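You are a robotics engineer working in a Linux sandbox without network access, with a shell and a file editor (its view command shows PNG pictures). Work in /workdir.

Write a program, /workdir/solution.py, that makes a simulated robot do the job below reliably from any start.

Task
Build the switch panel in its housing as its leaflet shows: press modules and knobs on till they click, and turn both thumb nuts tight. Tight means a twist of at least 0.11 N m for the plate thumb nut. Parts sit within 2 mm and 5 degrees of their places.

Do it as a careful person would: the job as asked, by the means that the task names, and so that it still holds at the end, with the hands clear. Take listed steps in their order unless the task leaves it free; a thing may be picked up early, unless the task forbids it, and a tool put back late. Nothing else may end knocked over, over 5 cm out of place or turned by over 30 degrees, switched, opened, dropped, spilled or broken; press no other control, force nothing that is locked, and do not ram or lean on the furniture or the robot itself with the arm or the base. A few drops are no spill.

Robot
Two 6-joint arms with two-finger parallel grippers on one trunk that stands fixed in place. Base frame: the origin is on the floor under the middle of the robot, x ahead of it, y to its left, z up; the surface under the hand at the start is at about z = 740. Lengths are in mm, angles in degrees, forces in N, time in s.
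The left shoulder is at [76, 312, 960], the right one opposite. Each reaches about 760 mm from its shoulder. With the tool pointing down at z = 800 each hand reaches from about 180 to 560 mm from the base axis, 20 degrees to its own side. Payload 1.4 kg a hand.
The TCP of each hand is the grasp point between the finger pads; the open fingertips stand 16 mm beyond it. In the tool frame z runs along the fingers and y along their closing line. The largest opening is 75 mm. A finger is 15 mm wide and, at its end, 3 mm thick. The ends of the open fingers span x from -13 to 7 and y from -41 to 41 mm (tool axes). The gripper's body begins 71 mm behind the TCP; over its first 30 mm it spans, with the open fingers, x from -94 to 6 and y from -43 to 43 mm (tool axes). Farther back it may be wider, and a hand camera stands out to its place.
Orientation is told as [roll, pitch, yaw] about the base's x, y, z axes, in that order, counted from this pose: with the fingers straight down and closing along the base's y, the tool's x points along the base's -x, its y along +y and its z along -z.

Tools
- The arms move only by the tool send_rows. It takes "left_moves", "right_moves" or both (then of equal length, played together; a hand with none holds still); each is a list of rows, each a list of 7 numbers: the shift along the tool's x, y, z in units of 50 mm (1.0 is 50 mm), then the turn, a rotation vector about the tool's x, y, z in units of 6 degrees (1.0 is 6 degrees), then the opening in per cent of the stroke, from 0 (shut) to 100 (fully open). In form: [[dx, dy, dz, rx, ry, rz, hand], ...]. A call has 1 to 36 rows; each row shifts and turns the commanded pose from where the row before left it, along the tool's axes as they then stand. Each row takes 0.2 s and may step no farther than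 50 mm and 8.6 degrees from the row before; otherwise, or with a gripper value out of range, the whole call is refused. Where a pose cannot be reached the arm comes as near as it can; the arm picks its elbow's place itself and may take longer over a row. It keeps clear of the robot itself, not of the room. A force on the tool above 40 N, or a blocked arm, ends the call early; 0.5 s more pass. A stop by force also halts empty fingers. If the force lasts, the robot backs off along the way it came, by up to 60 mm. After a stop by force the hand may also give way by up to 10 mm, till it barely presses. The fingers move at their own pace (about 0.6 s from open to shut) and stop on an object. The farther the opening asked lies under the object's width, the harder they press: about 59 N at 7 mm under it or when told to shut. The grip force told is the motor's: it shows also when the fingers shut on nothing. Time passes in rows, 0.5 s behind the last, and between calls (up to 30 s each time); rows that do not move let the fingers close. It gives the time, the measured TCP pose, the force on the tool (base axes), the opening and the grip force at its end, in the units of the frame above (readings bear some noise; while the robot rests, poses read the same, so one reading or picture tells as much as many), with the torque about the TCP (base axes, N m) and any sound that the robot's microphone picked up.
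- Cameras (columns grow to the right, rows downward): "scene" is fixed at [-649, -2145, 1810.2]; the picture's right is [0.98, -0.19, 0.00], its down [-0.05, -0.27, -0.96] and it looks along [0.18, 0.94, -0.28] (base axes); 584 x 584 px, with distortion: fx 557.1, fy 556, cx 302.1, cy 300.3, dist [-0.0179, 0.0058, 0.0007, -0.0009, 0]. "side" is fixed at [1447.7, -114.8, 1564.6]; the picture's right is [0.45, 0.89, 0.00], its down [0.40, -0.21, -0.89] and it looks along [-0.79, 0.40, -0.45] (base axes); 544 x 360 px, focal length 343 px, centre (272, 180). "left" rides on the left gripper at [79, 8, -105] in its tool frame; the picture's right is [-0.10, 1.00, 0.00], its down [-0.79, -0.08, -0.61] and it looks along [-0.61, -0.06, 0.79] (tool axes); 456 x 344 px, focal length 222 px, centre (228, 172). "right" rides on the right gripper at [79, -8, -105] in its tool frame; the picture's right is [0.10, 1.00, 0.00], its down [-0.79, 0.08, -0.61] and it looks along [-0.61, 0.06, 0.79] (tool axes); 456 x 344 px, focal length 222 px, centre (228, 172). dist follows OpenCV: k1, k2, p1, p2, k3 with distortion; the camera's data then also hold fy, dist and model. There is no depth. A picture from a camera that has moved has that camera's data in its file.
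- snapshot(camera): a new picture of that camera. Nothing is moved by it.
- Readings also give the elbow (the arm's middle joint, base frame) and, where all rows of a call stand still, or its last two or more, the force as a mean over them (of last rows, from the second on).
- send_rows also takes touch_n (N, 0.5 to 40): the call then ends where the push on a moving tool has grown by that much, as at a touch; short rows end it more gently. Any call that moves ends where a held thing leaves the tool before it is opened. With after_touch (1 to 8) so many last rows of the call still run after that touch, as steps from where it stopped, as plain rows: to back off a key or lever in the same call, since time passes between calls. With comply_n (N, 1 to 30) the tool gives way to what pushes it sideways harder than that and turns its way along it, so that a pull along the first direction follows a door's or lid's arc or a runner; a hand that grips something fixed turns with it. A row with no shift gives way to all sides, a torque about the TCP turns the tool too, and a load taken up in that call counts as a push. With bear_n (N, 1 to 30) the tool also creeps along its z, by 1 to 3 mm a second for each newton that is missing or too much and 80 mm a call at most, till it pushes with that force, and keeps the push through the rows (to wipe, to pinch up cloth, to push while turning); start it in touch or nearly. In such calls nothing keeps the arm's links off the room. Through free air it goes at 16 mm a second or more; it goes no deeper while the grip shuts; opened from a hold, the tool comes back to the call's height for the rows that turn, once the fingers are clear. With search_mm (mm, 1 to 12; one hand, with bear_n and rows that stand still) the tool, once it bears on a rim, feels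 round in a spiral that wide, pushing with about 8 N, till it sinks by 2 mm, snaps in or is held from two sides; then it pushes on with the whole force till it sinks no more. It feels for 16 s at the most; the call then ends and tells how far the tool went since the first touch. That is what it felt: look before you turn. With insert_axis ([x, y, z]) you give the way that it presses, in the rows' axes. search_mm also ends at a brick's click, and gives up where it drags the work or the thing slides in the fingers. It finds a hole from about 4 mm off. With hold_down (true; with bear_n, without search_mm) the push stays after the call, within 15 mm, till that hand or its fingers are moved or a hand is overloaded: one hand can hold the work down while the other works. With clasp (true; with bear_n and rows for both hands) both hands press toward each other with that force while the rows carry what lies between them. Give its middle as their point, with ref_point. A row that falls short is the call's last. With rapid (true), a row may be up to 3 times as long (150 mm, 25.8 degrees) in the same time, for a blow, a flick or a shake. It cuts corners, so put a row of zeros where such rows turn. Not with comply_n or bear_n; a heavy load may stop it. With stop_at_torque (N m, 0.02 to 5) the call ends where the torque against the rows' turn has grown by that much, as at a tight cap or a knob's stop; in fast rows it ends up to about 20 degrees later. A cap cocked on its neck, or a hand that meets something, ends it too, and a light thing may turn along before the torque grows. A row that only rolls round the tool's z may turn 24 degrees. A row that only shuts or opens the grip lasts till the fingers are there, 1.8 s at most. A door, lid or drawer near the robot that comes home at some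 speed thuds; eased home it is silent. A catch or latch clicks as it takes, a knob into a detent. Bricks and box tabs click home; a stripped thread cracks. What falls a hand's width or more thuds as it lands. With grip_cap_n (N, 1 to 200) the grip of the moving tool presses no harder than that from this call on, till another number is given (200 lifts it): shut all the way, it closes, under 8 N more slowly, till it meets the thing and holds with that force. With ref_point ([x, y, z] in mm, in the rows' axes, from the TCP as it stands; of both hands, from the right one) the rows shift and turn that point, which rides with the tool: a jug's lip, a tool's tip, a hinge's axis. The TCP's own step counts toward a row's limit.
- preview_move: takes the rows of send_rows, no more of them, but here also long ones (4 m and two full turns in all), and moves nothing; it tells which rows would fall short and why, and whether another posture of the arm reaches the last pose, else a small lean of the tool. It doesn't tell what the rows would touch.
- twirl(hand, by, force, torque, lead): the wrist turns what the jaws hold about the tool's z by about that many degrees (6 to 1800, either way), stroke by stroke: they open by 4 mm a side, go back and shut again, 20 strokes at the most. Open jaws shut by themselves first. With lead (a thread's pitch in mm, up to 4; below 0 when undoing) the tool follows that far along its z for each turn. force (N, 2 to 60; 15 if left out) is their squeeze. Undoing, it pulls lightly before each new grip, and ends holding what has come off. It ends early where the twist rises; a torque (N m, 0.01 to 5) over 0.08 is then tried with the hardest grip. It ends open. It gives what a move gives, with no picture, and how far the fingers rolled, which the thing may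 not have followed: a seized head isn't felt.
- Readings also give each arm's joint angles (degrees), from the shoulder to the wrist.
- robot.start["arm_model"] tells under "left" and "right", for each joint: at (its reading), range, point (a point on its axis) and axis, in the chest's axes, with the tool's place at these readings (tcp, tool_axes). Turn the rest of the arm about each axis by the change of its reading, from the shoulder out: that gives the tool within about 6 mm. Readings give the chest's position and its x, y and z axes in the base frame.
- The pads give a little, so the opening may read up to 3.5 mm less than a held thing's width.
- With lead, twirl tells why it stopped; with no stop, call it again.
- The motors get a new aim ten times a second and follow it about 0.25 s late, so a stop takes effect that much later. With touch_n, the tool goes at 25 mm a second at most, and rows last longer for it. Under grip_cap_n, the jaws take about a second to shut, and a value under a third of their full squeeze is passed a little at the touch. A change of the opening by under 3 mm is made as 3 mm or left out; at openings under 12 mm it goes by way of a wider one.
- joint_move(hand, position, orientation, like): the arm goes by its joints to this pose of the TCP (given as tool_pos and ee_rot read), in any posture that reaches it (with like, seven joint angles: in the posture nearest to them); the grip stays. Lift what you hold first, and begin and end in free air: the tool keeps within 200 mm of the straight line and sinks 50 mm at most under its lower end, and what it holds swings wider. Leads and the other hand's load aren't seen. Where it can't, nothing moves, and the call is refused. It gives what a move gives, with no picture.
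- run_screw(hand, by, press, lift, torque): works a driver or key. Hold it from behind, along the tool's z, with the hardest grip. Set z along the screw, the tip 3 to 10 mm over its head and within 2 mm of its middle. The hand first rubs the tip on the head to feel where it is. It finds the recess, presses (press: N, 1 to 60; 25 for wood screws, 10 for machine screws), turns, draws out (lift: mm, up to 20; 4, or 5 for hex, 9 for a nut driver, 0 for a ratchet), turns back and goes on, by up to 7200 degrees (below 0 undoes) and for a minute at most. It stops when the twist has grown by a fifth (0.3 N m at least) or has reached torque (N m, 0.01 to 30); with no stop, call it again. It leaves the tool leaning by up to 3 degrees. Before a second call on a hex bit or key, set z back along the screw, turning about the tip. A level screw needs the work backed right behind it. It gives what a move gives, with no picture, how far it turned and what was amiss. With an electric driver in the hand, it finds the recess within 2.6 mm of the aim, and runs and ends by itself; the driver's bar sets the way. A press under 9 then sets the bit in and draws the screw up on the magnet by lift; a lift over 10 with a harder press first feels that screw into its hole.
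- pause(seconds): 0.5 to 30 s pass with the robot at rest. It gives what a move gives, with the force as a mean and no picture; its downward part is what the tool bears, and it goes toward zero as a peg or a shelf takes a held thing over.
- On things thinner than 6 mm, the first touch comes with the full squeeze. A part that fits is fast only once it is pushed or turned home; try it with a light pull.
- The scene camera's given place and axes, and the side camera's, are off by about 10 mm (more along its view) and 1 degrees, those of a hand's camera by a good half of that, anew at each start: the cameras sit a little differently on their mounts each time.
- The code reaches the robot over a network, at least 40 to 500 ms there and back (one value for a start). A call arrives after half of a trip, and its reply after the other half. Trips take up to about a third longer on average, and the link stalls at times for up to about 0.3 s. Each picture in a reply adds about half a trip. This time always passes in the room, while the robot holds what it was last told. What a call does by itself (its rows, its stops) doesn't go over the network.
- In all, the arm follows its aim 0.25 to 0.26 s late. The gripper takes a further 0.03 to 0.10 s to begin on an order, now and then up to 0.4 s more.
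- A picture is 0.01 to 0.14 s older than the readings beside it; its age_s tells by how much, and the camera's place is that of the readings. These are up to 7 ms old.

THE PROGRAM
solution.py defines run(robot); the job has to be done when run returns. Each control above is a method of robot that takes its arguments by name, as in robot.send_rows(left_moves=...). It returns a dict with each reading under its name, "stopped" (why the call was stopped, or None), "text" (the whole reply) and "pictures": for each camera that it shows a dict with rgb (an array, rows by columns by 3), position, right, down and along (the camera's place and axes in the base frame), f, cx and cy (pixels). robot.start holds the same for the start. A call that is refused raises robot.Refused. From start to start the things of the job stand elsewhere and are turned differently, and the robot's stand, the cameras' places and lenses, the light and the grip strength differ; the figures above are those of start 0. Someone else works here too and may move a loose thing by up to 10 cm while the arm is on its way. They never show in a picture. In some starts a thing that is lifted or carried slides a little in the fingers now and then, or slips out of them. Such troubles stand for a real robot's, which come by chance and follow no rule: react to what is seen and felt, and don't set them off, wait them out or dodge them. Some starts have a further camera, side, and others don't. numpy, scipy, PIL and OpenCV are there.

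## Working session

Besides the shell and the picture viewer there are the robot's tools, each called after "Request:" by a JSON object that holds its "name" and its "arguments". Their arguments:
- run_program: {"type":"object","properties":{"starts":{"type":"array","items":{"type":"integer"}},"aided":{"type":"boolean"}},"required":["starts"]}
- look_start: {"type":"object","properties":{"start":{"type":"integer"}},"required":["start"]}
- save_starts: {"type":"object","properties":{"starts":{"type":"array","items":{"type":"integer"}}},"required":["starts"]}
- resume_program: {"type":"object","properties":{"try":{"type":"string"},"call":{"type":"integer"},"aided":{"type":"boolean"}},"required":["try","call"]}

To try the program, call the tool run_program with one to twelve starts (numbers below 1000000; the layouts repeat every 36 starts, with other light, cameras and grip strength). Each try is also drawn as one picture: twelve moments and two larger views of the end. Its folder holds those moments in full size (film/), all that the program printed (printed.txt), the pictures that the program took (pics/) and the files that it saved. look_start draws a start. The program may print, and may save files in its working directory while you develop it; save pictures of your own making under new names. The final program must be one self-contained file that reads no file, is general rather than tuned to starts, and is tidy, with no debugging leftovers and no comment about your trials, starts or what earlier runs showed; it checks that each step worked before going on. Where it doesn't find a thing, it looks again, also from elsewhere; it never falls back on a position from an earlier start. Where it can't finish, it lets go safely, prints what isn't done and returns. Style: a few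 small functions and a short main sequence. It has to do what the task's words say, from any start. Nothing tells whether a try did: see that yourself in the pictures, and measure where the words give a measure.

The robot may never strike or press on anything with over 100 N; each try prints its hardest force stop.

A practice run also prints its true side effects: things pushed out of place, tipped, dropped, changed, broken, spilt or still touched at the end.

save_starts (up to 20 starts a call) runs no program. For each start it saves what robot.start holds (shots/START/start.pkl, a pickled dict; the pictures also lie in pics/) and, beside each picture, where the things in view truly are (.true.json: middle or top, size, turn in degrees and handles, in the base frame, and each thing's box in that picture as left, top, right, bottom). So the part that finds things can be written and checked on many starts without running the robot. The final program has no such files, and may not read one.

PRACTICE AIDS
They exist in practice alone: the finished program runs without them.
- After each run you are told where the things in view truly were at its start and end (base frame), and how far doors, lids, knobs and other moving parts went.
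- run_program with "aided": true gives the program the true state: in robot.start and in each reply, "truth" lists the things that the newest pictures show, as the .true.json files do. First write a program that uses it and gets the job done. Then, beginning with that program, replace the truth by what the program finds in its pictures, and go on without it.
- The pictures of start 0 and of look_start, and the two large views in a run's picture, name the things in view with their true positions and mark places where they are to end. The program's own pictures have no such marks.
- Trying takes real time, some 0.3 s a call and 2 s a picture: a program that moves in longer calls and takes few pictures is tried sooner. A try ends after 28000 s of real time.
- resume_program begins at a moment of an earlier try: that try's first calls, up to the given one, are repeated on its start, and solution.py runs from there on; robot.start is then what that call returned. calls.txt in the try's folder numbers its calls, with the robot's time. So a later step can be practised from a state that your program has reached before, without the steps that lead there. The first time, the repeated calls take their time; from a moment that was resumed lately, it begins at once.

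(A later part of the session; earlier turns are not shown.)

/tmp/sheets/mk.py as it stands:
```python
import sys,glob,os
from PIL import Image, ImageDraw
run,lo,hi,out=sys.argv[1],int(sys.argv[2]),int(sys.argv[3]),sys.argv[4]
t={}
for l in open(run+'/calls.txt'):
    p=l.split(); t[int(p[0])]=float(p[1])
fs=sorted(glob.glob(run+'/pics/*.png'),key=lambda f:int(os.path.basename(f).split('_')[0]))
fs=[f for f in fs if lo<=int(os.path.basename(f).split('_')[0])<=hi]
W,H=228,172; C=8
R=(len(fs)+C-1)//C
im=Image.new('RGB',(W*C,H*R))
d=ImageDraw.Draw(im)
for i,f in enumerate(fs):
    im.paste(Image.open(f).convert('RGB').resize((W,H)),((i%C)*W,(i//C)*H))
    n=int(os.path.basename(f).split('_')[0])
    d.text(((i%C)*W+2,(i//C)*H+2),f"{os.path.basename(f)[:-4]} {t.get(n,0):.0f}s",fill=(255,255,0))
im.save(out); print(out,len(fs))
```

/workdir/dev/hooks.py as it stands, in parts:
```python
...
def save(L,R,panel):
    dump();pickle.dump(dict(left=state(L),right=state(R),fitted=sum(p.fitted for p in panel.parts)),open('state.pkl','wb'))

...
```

View /tmp/sheets/a.png

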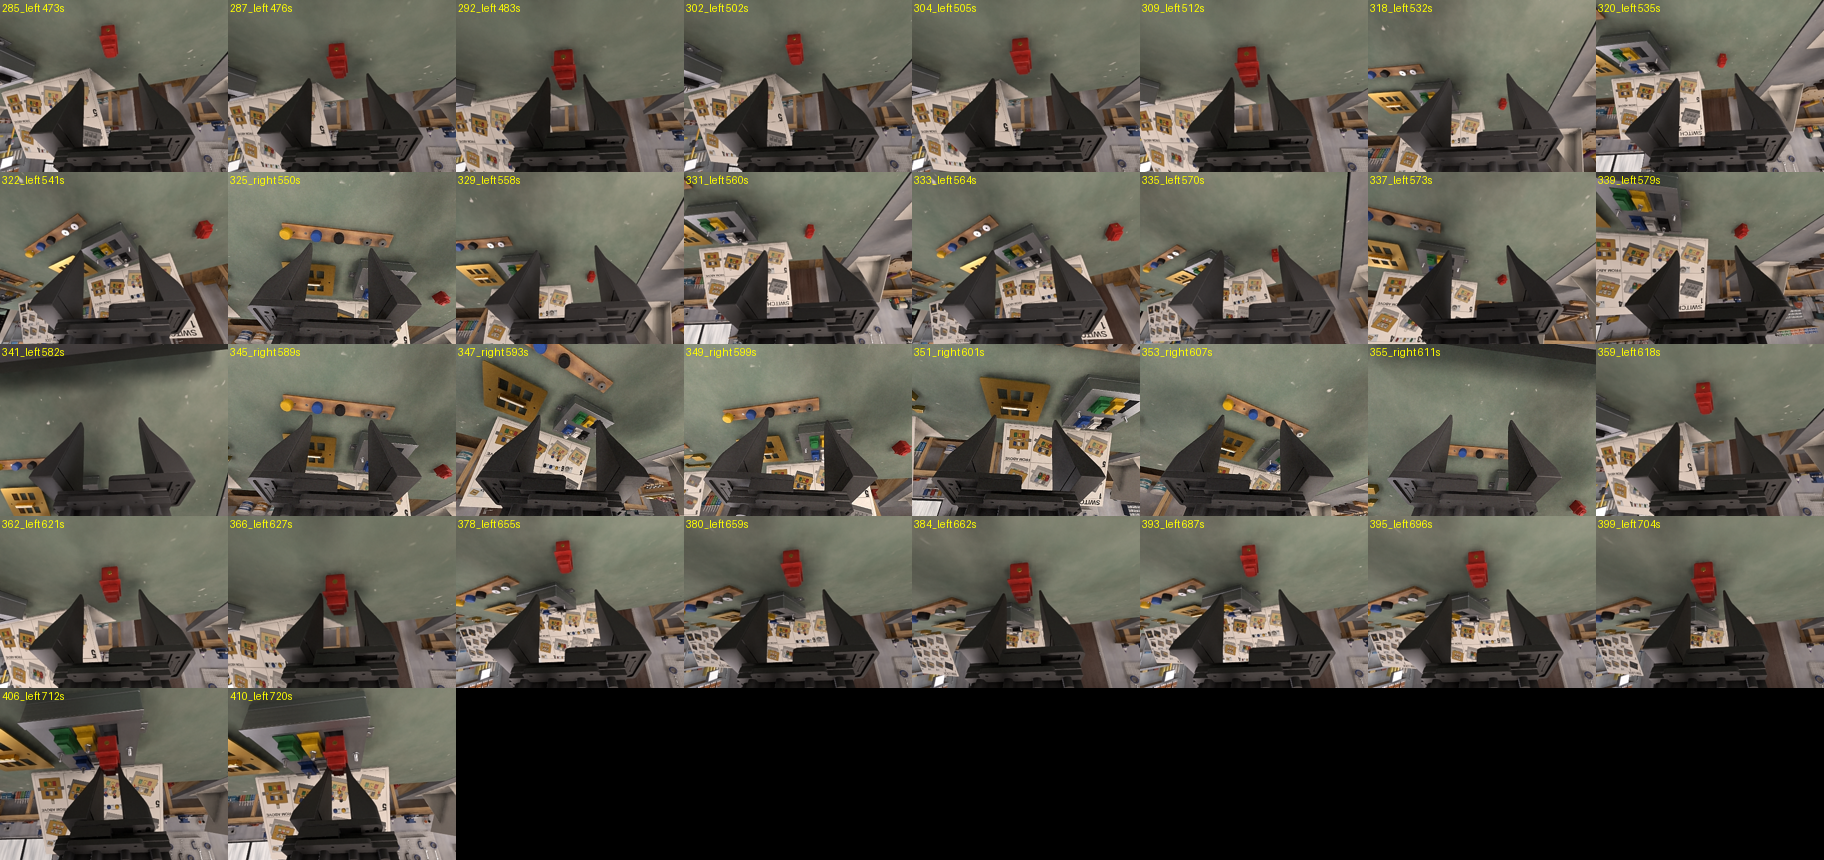

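View /tmp/sheets/b.png

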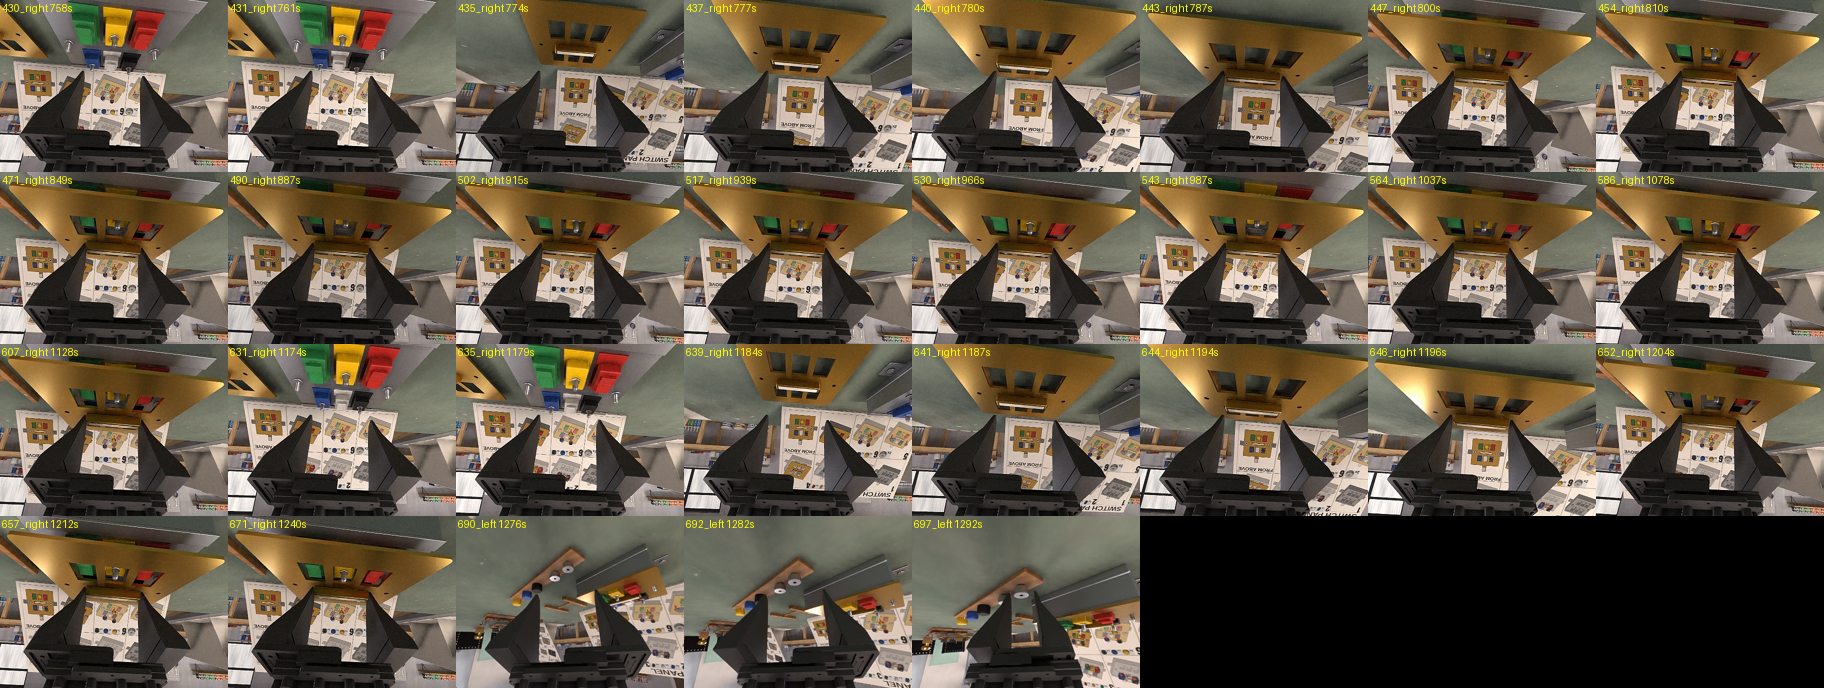

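View /tmp/sheets/c.png

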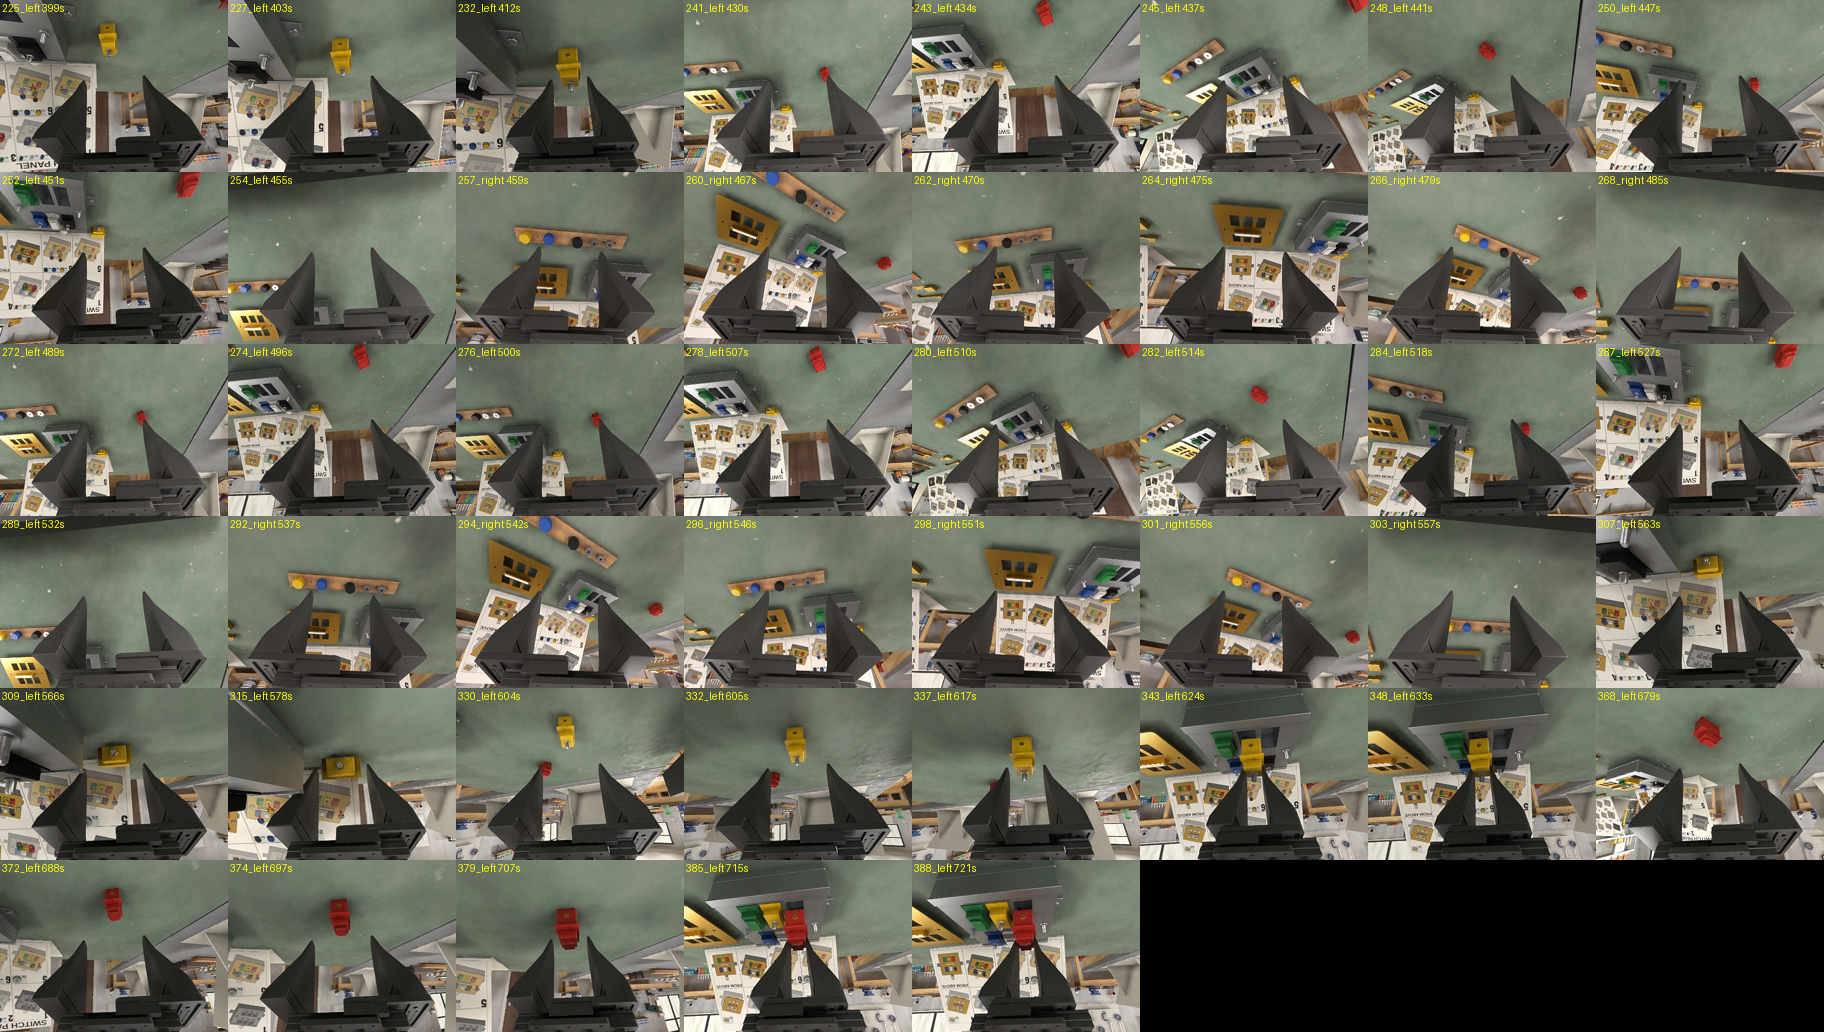

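```bash
cd /workdir; for d in runs/052_*; do echo $d; ls $d/pics | grep png | sort -n | sed 's/.png//; s/_right/r/; s/_left/l/' | tr '\n' ' '; echo; done | grep -v -A0 zzzz | cut -c1-900; python /tmp/sheets/mk.py runs/052_start4037 226 312 /tmp/sheets/d.png; sed -n 240,320p runs/052_start4037/calls.txt | awk '{printf "%s:%s:%s ", $1,$2,substr($4,1,4)}'
```

```text
runs/052_start4032
000l 000r 000_scene 000_side 002r 005r 008r 010r 013r 015r 019r 022r 024r 027l 030l 033l 035l 038l 040l 044l 048l 050l 055l 061l 067l 091l 093l 100l 105l 121l 142l 144l 151l 157l 161l 181l 184l 189l 197l 201l 221l 223l 229l 234l 240l 255l 257l 261l 266l 269l 289r 290r 294r 296r 301r 304r 308r 314r 331r 347r 372r 391r 406r 431l 433l 439l 445l 448l 455l 728l 734r 736r 740r 746r 750r 757r 1013r 1019r 1021r 1025r 1031r 1034r 1043r 1056l 1058l 1062l 1067l 1070l 1075l 1088l 1090l 1097l 1101l 1106l 1113l 
runs/052_start4035
000l 000r 000_scene 000_side 002r 005r 008r 010r 013r 015r 019r 021r 024r 026r 029r 031l 034l 037l 039l 042l 044l 048l 053r 055r 060r 069r 076r 115l 117l 121l 130l 134l 155l 157l 164l 168l 170l 177l 195l 204l 221l 224l 228l 232l 236l 253l 255l 259l 265l 268l 285l 287l 294l 301l 308l 326r 327r 331r 333r 337r 339r 344r 351r 371l 373l 377l 381l 386l 391l 675l 682r 684r 688r 693r 699r 702r 962r 967r 969r 973r 979r 986r 991r 994r 1000r 1003r 1009r 1013r 1020r 1024r 1029r 1042r 1044r 1048r 1053r 1057r 1063r 1067r 1074r 1082r 1087r 1101l 1103l 1107l 1114l 1119l 1128l 
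runs/052_start4037
000l 000r 000_scene 000_side 002r 005r 008r 010r 013r 015r 019r 022r 024r 027l 029l 032l 034l 037l 039l 043l 048r 050r 058r 066r 069r 074r 082r 085r 104l 106l 111l 113l 119l 127l 131l 151l 153l 159l 167l 170l 188l 190l 194l 203l 208l 226l 229l 233l 242l 245l 266l 269l 276l 285l 287l 292l 302l 304l 309l 318l 320l 322l 325r 329l 331l 333l 335l 337l 339l 341l 345r 347r 349r 351r 353r 355r 359l 362l 366l 378l 380l 384l 393l 395l 399l 406l 410l 430r 431r 435r 437r 440r 443r 447r 454r 471r 490r 502r 517r 530r 543r 564r 586r 607r 631r 635r 639r 641r 644r 646r 652r 657r 671r 690l 692l 697l 705l 708l 715l 976l 982r 984r 988r 997r 1003r 1011r 1276r 1281r 1283r 1287r 1293r 1296r 1300r 1313r 1315r 1319r 1326r 1332r 1339r 1341r 1348r 1351r 1355r 1368l 1370l 1375l 1380l 1384l 1392l 
runs/052_start4043
000l 000r 000_scene 000_side 002r 005r 008r 011r 013r 016r 018r 022r 025r 027r 030r 032r 035l 037l 040l 042l 045l 047l 051l 055l 057l 063l 071l 077l 097l 099l 104l 110l 114l 142l 144l 148l 155l 160l 178l 180l 184l 191l 197l 214l 217l 223l 230l 233l 249l 251l 259l 278l 281l 285l 296l 299l 321r 322r 327r 329r 332r 334r 341r 344r 360l 362l 368l 374l 377l 383l 645l 650l 654l 656l 661l 671l 676l 683l 964l 969l 971l 977l 983l 990l 996l 1008l 1010l 1015l 1020l 1026l 1034l 1046l 1048l 1052l 1058l 1061l 1070l 
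runs/052_start4057
000l 000r 000_scene 000_side 002r 005r 008r 010r 013r 015r 019r 022r 025r 027r 030r 032l 035l 038l 040l 043l 045l 049l 053l 056l 061l 072l 075l 101l 103l 108l 116l 122l 142l 144l 148l 158l 162l 186l 188l 193l 197l 201l 222l 225l 229l 234l 238l 253l 257l 259l 265l 270l 274l 298r 299r 304r 306r 310r 314r 319r 331r 352l 354l 358l 363l 366l 370l 633l 638l 642l 644l 648l 658l 661l 665l 930l 935l 937l 945l 961l 965l 971l 984l 986l 992l 997l 1003l 1011l 1022l 1024l 1030l 1036l 1044l 1049l 1052l 1057l 1062l 1068l 
runs/052_start4059
000l 000r 000_scene 000_side 002r 005r 008r 010r 013r 015r 019r 022r 025r 027r 030r 032l 035l 038l 040l 043l 045l 049l 052l 055l 058l 065l 072l 075l 105l 107l 112l 117l 121l 140l 142l 147l 153l 159l 181l 183l 187l 192l 196l 215l 217l 223l 228l 232l 248l 251l 256l 263l 266l 292r 293r 297r 299r 303r 305r 309r 314r 335l 337l 341l 347l 352l 358l 615l 622r 626r 628r 632r 637r 640r 646r 904r 909r 911r 915r 920r 923r 926r 939l 941l 945l 952l 957l 964l 976l 978l 983l 993l 997l 1008l 
runs/052_start4060
000l 000r 000_scene 000_side 002r 005r 008r 010r 013r 015r 019r 022r 024r 027r 029r 032l 034l 037l 039l 042l 044l 048l 052l 054l 060l 067l 078l 104l 106l 112l 119l 125l 145l 147l 151l 157l 160l 190l 192l 197l 203l 207l 231l 233l 241l 251l 259l 276l 278l 284l 289l 292l 316r 317r 321r 323r 329r 334r 339r 342r 363l 365l 371l 377l 381l 386l 650l 656r 658r 662r 667r 670r 683r 949r 954r 956r 960r 965r 969r 975r 989l 991l 996l 1002l 1008l 1012l 1018l 1022l 1025l 1029l 1043l 1045l 1051l 1058l 1061l 1068l 
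runs/052_start4061
000l 000r 000_scene 000_side 002r 005r 008r 011r 013r 016r 018r 022r 025r 028r 030r 033r 035l 038l 041l 043l 046l 048l 052l 054l 058l 061l 066l 072l 081l 101l 103l 108l 113l 116l 135l 137l 142l 148l 151l 170l 173l 179l 185l 189l 209l 211l 218l 227l 231l 250l 252l 257l 263l 266l 284r 285r 290r 292r 297r 300r 306r 309r 326l 328l 333l 337l 341l 347l 611l 617l 619l 623l 627l 631l 641l 906l 911l 913l 921l 927l 931l 936l 948l 951l 956l 963l 968l 975l 987l 989l 995l 1000l 1004l 1011l 
runs/052_start4063
000l 000r 000_scene 000_side 002r 005r 008r 010r 013r 015r 019r 022r 024r 027r 029r 032l 034l 037l 039l 042l 044l 048l 052l 054l 059l 066l 069l 091l 094l 098l 105l 108l 133l 135l 141l 147l 152l 177l 179l 183l 188l 191l 210l 212l 218l 228l 232l 247l 249l 254l 265l 268l 291r 292r 296r 298r 301r 305r 310r 321r 344r 370l 372l 380l 387l 392l 399l 659l 665r 667r 671r 680r 683r 692r 981r 986r 988r 992r 998r 1001r 1012r 1022r 1024r 1028r 1033r 1037r 1050r 1062l 1064l 1069l 1075l 1079l 1087l 
runs/052_start4065
000l 000r 000_scene 000_side 002r 005r 008r 010r 013r 015r 019r 022r 024r 027r 029r 032l 034l 037l 039l 042l 044l 048l 050l 054l 057l 062l 071l 074l 103l 105l 111l 119l 122l 147l 149l 156l 161l 165l 186l 188l 195l 201l 207l 225l 227l 232l 241l 243l 245l 248l 250l 252l 254l 257r 260r 262r 264r 266r 268r 272l 274l 276l 278l 280l 282l 284l 287l 289l 292r 294r 296r 298r 301r 303r 307l 309l 315l 330l 332l 337l 343l 348l 368l 372l 374l 379l 385l 388l 406r 407r 411r 414r 417r 421r 426r 434r 454l 456l 460l 465l 469l 474l 479l 483l 486l 490l 492l 496l 499l 503l 765l 771r 773r 778r 782r 785r 789r 1062r 1067r 1069r 1074r 1079r 1082r 1085r 1088r 1094r 1097r 1104r 1116r 1118r 1123r 1128r 1131r 1136r 1149l 1151l 1155l 1160l 1164l 1179l 
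runs/052_start4066
000l 000r 000_scene 000_side 002r 005r 008r 010r 013r 015r 019r 022r 024r 027r 029r 031l 034l 037l 039l 042l 044l 048l 053r 055r 063r 068r 077r 100l 102l 107l 113l 116l 138l 141l 147l 154l 161l 179l 181l 186l 190l 195l 210l 212l 217l 221l 224l 244l 246l 250l 257l 261l 278r 279r 283r 285r 288r 293r 300r 305r 326r 339r 351r 367r 391l 393l 398l 404l 410l 414l 417l 421l 684l 690r 695r 697r 702r 707r 713r 725r 1029r 1034r 1036r 1040r 1045r 1052r 1057r 1066r 1068r 1072r 1079r 1084r 1100r 1113l 1115l 1119l 1125l 1130l 1134l 
runs/052_start4067
000l 000r 000_scene 000_side 002r 005r 008r 010r 013r 015r 019r 022r 024r 027r 029r 032l 034l 037l 039l 042l 044l 048l 052l 054l 059l 066l 069l 096l 098l 103l 111l 116l 136l 138l 143l 149l 154l 177l 180l 186l 193l 197l 221l 223l 229l 235l 239l 266l 268l 275l 282l 286l 304r 305r 309r 311r 315r 318r 323r 327r 345l 347l 353l 358l 364l 370l 373l 379l 385l 393l 399l 402l 663l 669r 671r 675r 680r 684r 688r 965r 970r 972r 976r 983r 986r 991r 1003l 1005l 1010l 1018l 1021l 1025l 1039l 1041l 1046l 1051l 1054l 1057l 
/tmp/sheets/d.png 14
240:397.8:send 241:399.6:send 242:401.4:send 243:402.3:join 244:404.0:send 245:404.1:snap 246:406.3:send 247:406.4:snap 248:409.2:send 249:410.6:send 250:412.7:send 251:414.5:send 252:414.6:snap 253:417.4:send 254:419.4:send 255:421.4:send 256:423.3:send 257:425.6:send 258:427.4:send 259:428.3:join 260:429.9:send 261:430.0:snap 262:432.4:send 263:432.5:snap 264:435.3:send 265:436.8:send 266:438.0:send 267:439.4:send 268:439.5:snap 269:441.6:send 270:443.1:send 271:444.5:send 272:446.3:send 273:448.2:send 274:450.2:send 275:453.6:send 276:453.8:snap 277:456.3:send 278:456.4:snap 279:458.9:send 280:459.1:snap 281:462.4:send 282:465.2:send 283:465.3:snap 284:470.3:send 285:472.6:send 286:472.7:snap 287:475.5:send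 288:475.6:snap 289:478.7:send 290:478.8:snap 291:482.4:send 292:482.6:snap 293:486.3:send 294:486.4:snap 295:489.4:send 296:489.5:snap 297:493.4:send 298:493.5:snap 299:496.1:send 300:499.0:send 301:499.1:snap 302:502.2:send 303:502.3:snap 304:505.4:send 305:505.7:snap 306:508.9:send 307:509.0:snap 308:511.5:send 309:511.6:snap 310:514.4:send 311:514.5:snap 312:518.2:send 313:519.0:join 314:522.4:send 315:522.5:snap 316:526.3:send 317:526.5:snap 318:532.4:send 319:533.9:send 320:535.1:send 
```

```bash
cd /workdir; grep -n "^def \|^class " solution.py | head -120
```

```text
19:class Failed(Exception):
23:class Slipped(Exception):
29:def rot(vector):
33:def rotvec(R):
37:def pose(p=(0, 0, 0), R=np.eye(3)):
43:def upright(p, yaw=0.0):
47:def hand_at(p, yaw=0.0, lean=0.0):
52:def moved(T, shift=(0, 0, 0), turn=(0, 0, 0)):
57:def gap(A, B):
62:def apply(T, X):
66:def yaw_of(T):
70:def tilt_of(T):
74:def twin(T, like):
79:def grid(*axes):
83:def span(reach, step):
90:def line(a, b, side=0, n=5, margin=0.15):
96:def rectangle(x, y, length, width, z, side=0, n=5):
101:def circle(x, y, radius, z, side=0, n=16):
107:def in_sight(eye, X, boxes):
117:def corners(box):
122:def box_edges(box):
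129:def drum_edges(eye, radius, z0, z1, fillet=0.0, n=32):
145:def past_drum(eye, edges, radius, z0, z1):
156:def finger_corners(width, side):
160:def hand_points(width):
170:def finger_edges(width):
181:class View:
304:class Arm:
520:def colour_mask(view, colour):
539:def in_work_area(places):
544:def blobs(view, mask, z, smallest, largest):
553:def dark_spots(view, z, radius):
563:def fill(view, mask, T, points):
570:def pin_down(view, guess, model, reach, yaws, spread, judge=lambda T: 1):
595:class Part:
705:class Module(Part):
726:class Plate(Part):
743:class Round(Part):
748:class Knob(Round):
769:class Nut(Round):
795:class Panel:
829:def find_mount(arm):
845:def fit_offsets(arm, sightings, housing):
856:def calibrate(arm, panel):
895:def lifted(T, z):
900:def rise(arm, z=860):
905:def park(arm):
913:def sole(arms, arm):
921:def best_sighting(arm, part, options, expected):
940:def sightings(arm, panel, parts, expected=None):
953:def survey(arm, panel, parts, stops=5):
966:def search(arms, panel, part):
979:def take_stock(arms, panel, part):
995:def bearing(arm, T):
1000:def facing(arm, part, place):
1006:def seat_of(arm, part):
1010:def is_clear(arm, panel, part, tool, X):
1019:def fitting_grasp(arms, panel, part):
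1036:def pinches(arm, panel, part):
1054:def closing_line(grasp, part):
1058:def free_spot(arm, panel, part):
1071:def righting_grasp(arms, panel, part, steep, tried):
1097:def is_there(arm, panel, part, slack, shaded=False):
1113:def approach(grasp, panel, part):
1144:def take(grasp, panel, part, slack):
1159:def let_go(arm, part):
1168:def set_down(arm, part, T):
1178:def pick(arms, panel, part):
1211:def find_panel(arm, view, panel):
1219:def rehearse(grasp, panel, part):
1231:def holds(arm, part):
1235:def measure(arm, panel, part, carried=True):
1252:def off_seat(arm, part):
1258:def over_seat(arm, part, x, y, z):
1263:def height_on_axis(arm, part, T):
1274:def bear(arm, part, x, y):
1282:def peck(arm, panel, part, x, y):
1293:def stir(arm, panel, part, x, y):
1307:def enter(arm, panel, part):
1322:def relax(arm):
1328:def press(arm, part, pushes):
1345:def click_home(grasp, panel, part):
1350:def lay_down(grasp, panel, part):
1354:def is_down(arm, panel, nut):
1364:def stroke(arm, nut, hold, grip):
1379:def screw_down(grasp, panel, nut):
1410:def fit(arms, panel, part):
1433:def withdraw(arms, panel):
1445:def run(robot):
```

View /tmp/sheets/d.png

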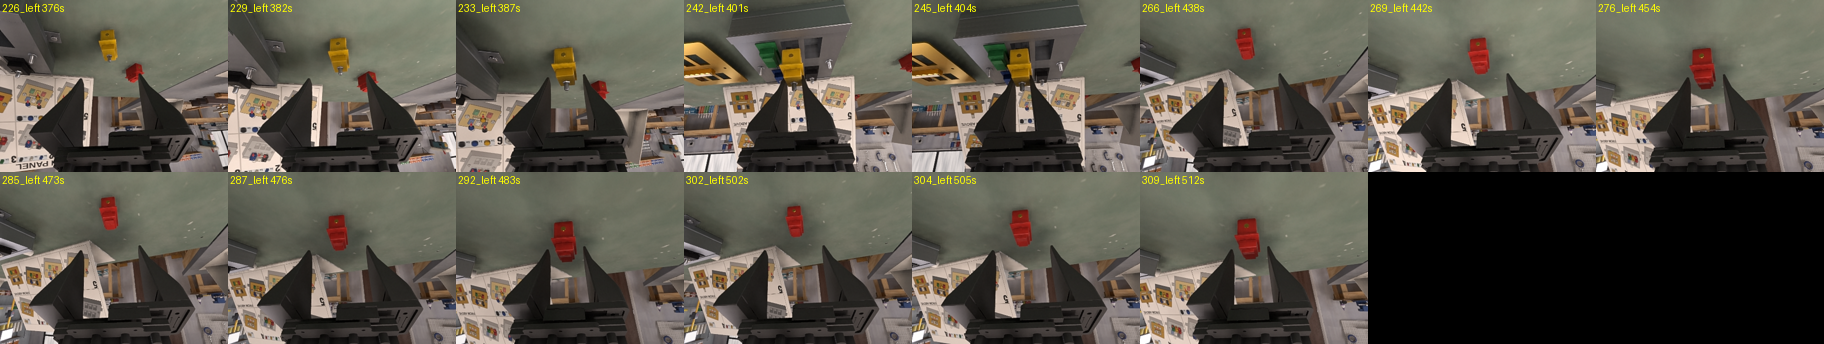

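```bash
cd /workdir; python /tmp/sheets/mk.py runs/052_start4035 967 1128 /tmp/sheets/e1.png; python /tmp/sheets/mk.py runs/052_start4067 345 402 /tmp/sheets/e2.png; python /tmp/sheets/mk.py runs/052_start4057 1022 1068 /tmp/sheets/e3.png; python /tmp/sheets/mk.py runs/052_start4060 989 1029 /tmp/sheets/e4.png; python /tmp/sheets/mk.py runs/052_start4043 249 299 /tmp/sheets/e5.png; python /tmp/sheets/mk.py runs/052_start4035 155 204 /tmp/sheets/e6.png
python - <<'E'
from PIL import Image
for out,fs in (('/tmp/sheets/f.png',['e1','e6']),('/tmp/sheets/g.png',['e2','e3','e4','e5'])):
    ims=[Image.open(f'/tmp/sheets/{f}.png') for f in fs]
    im=Image.new('RGB',(ims[0].width,sum(i.height+8 for i in ims)),(255,255,255)); y=0
    for i in ims: im.paste(i,(0,y)); y+=i.height+8
    im.save(out)
E
```

```text
/tmp/sheets/e1.png 30
/tmp/sheets/e2.png 12
/tmp/sheets/e3.png 10
/tmp/sheets/e4.png 10
/tmp/sheets/e5.png 8
/tmp/sheets/e6.png 8
```

View /tmp/sheets/f.png

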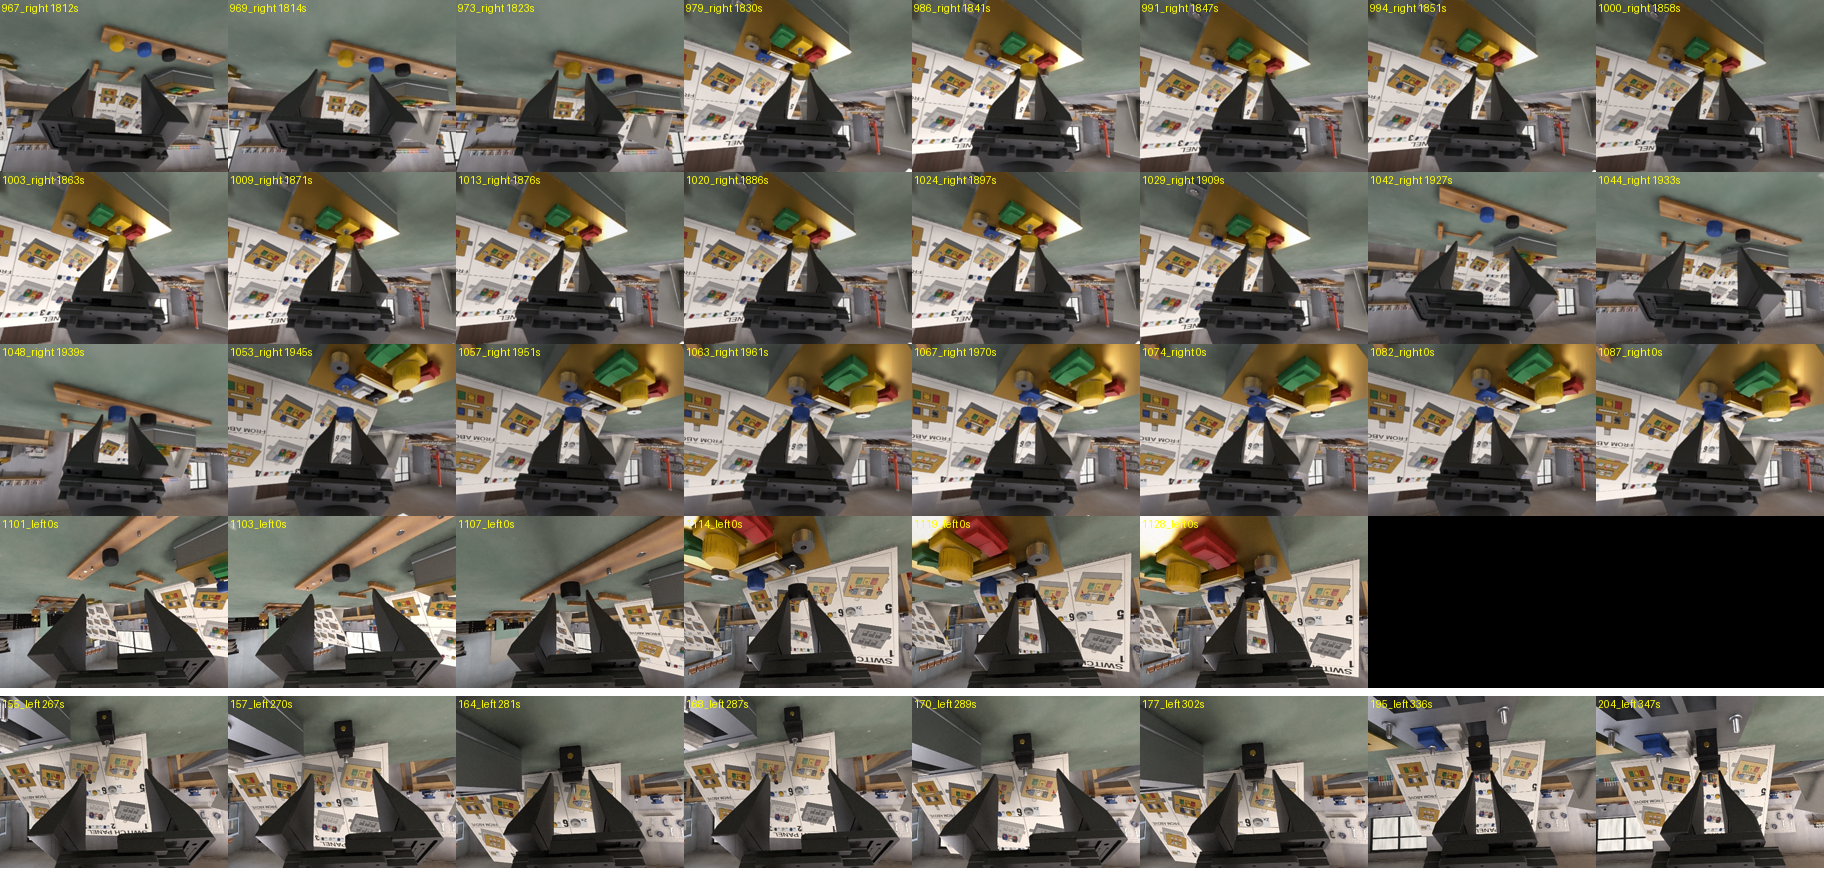

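View /tmp/sheets/g.png

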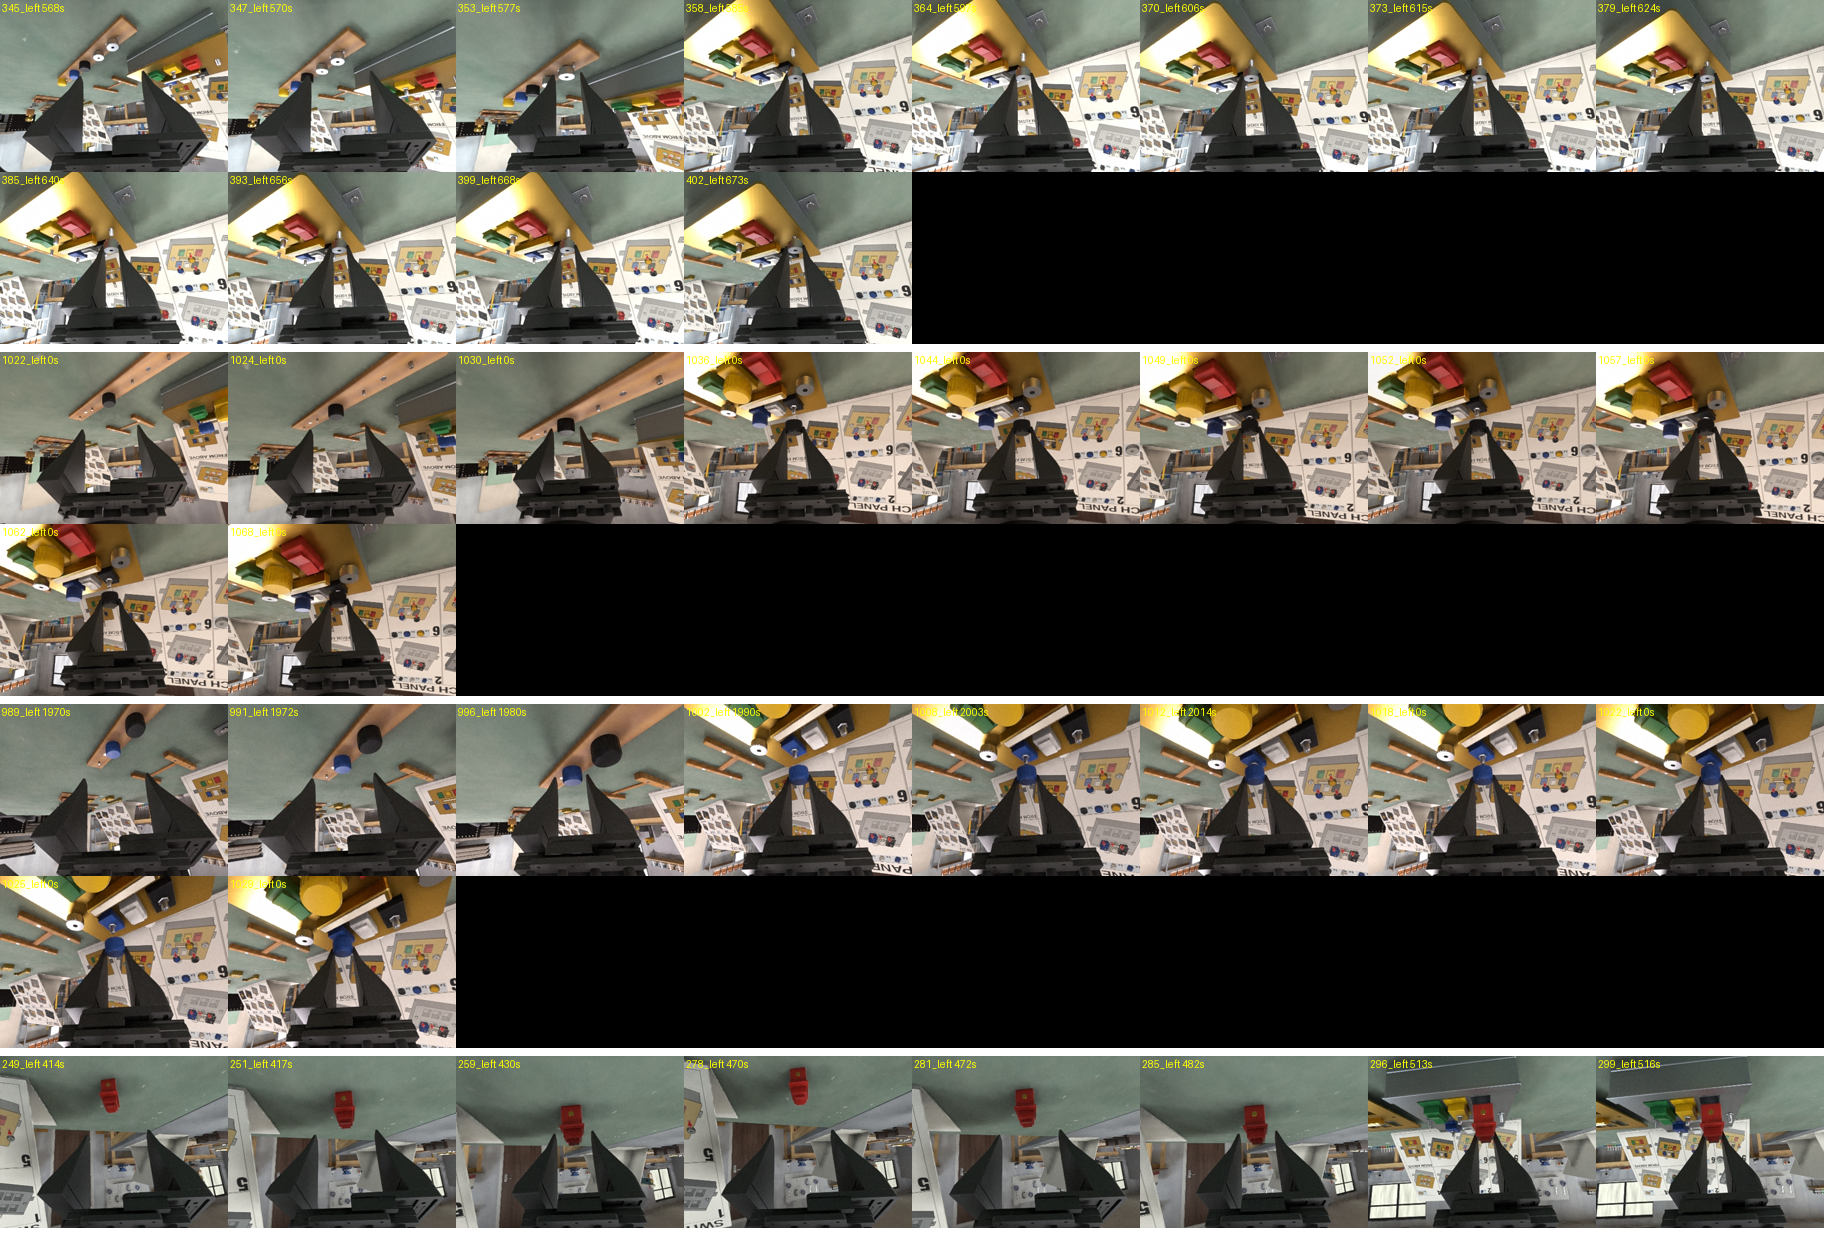

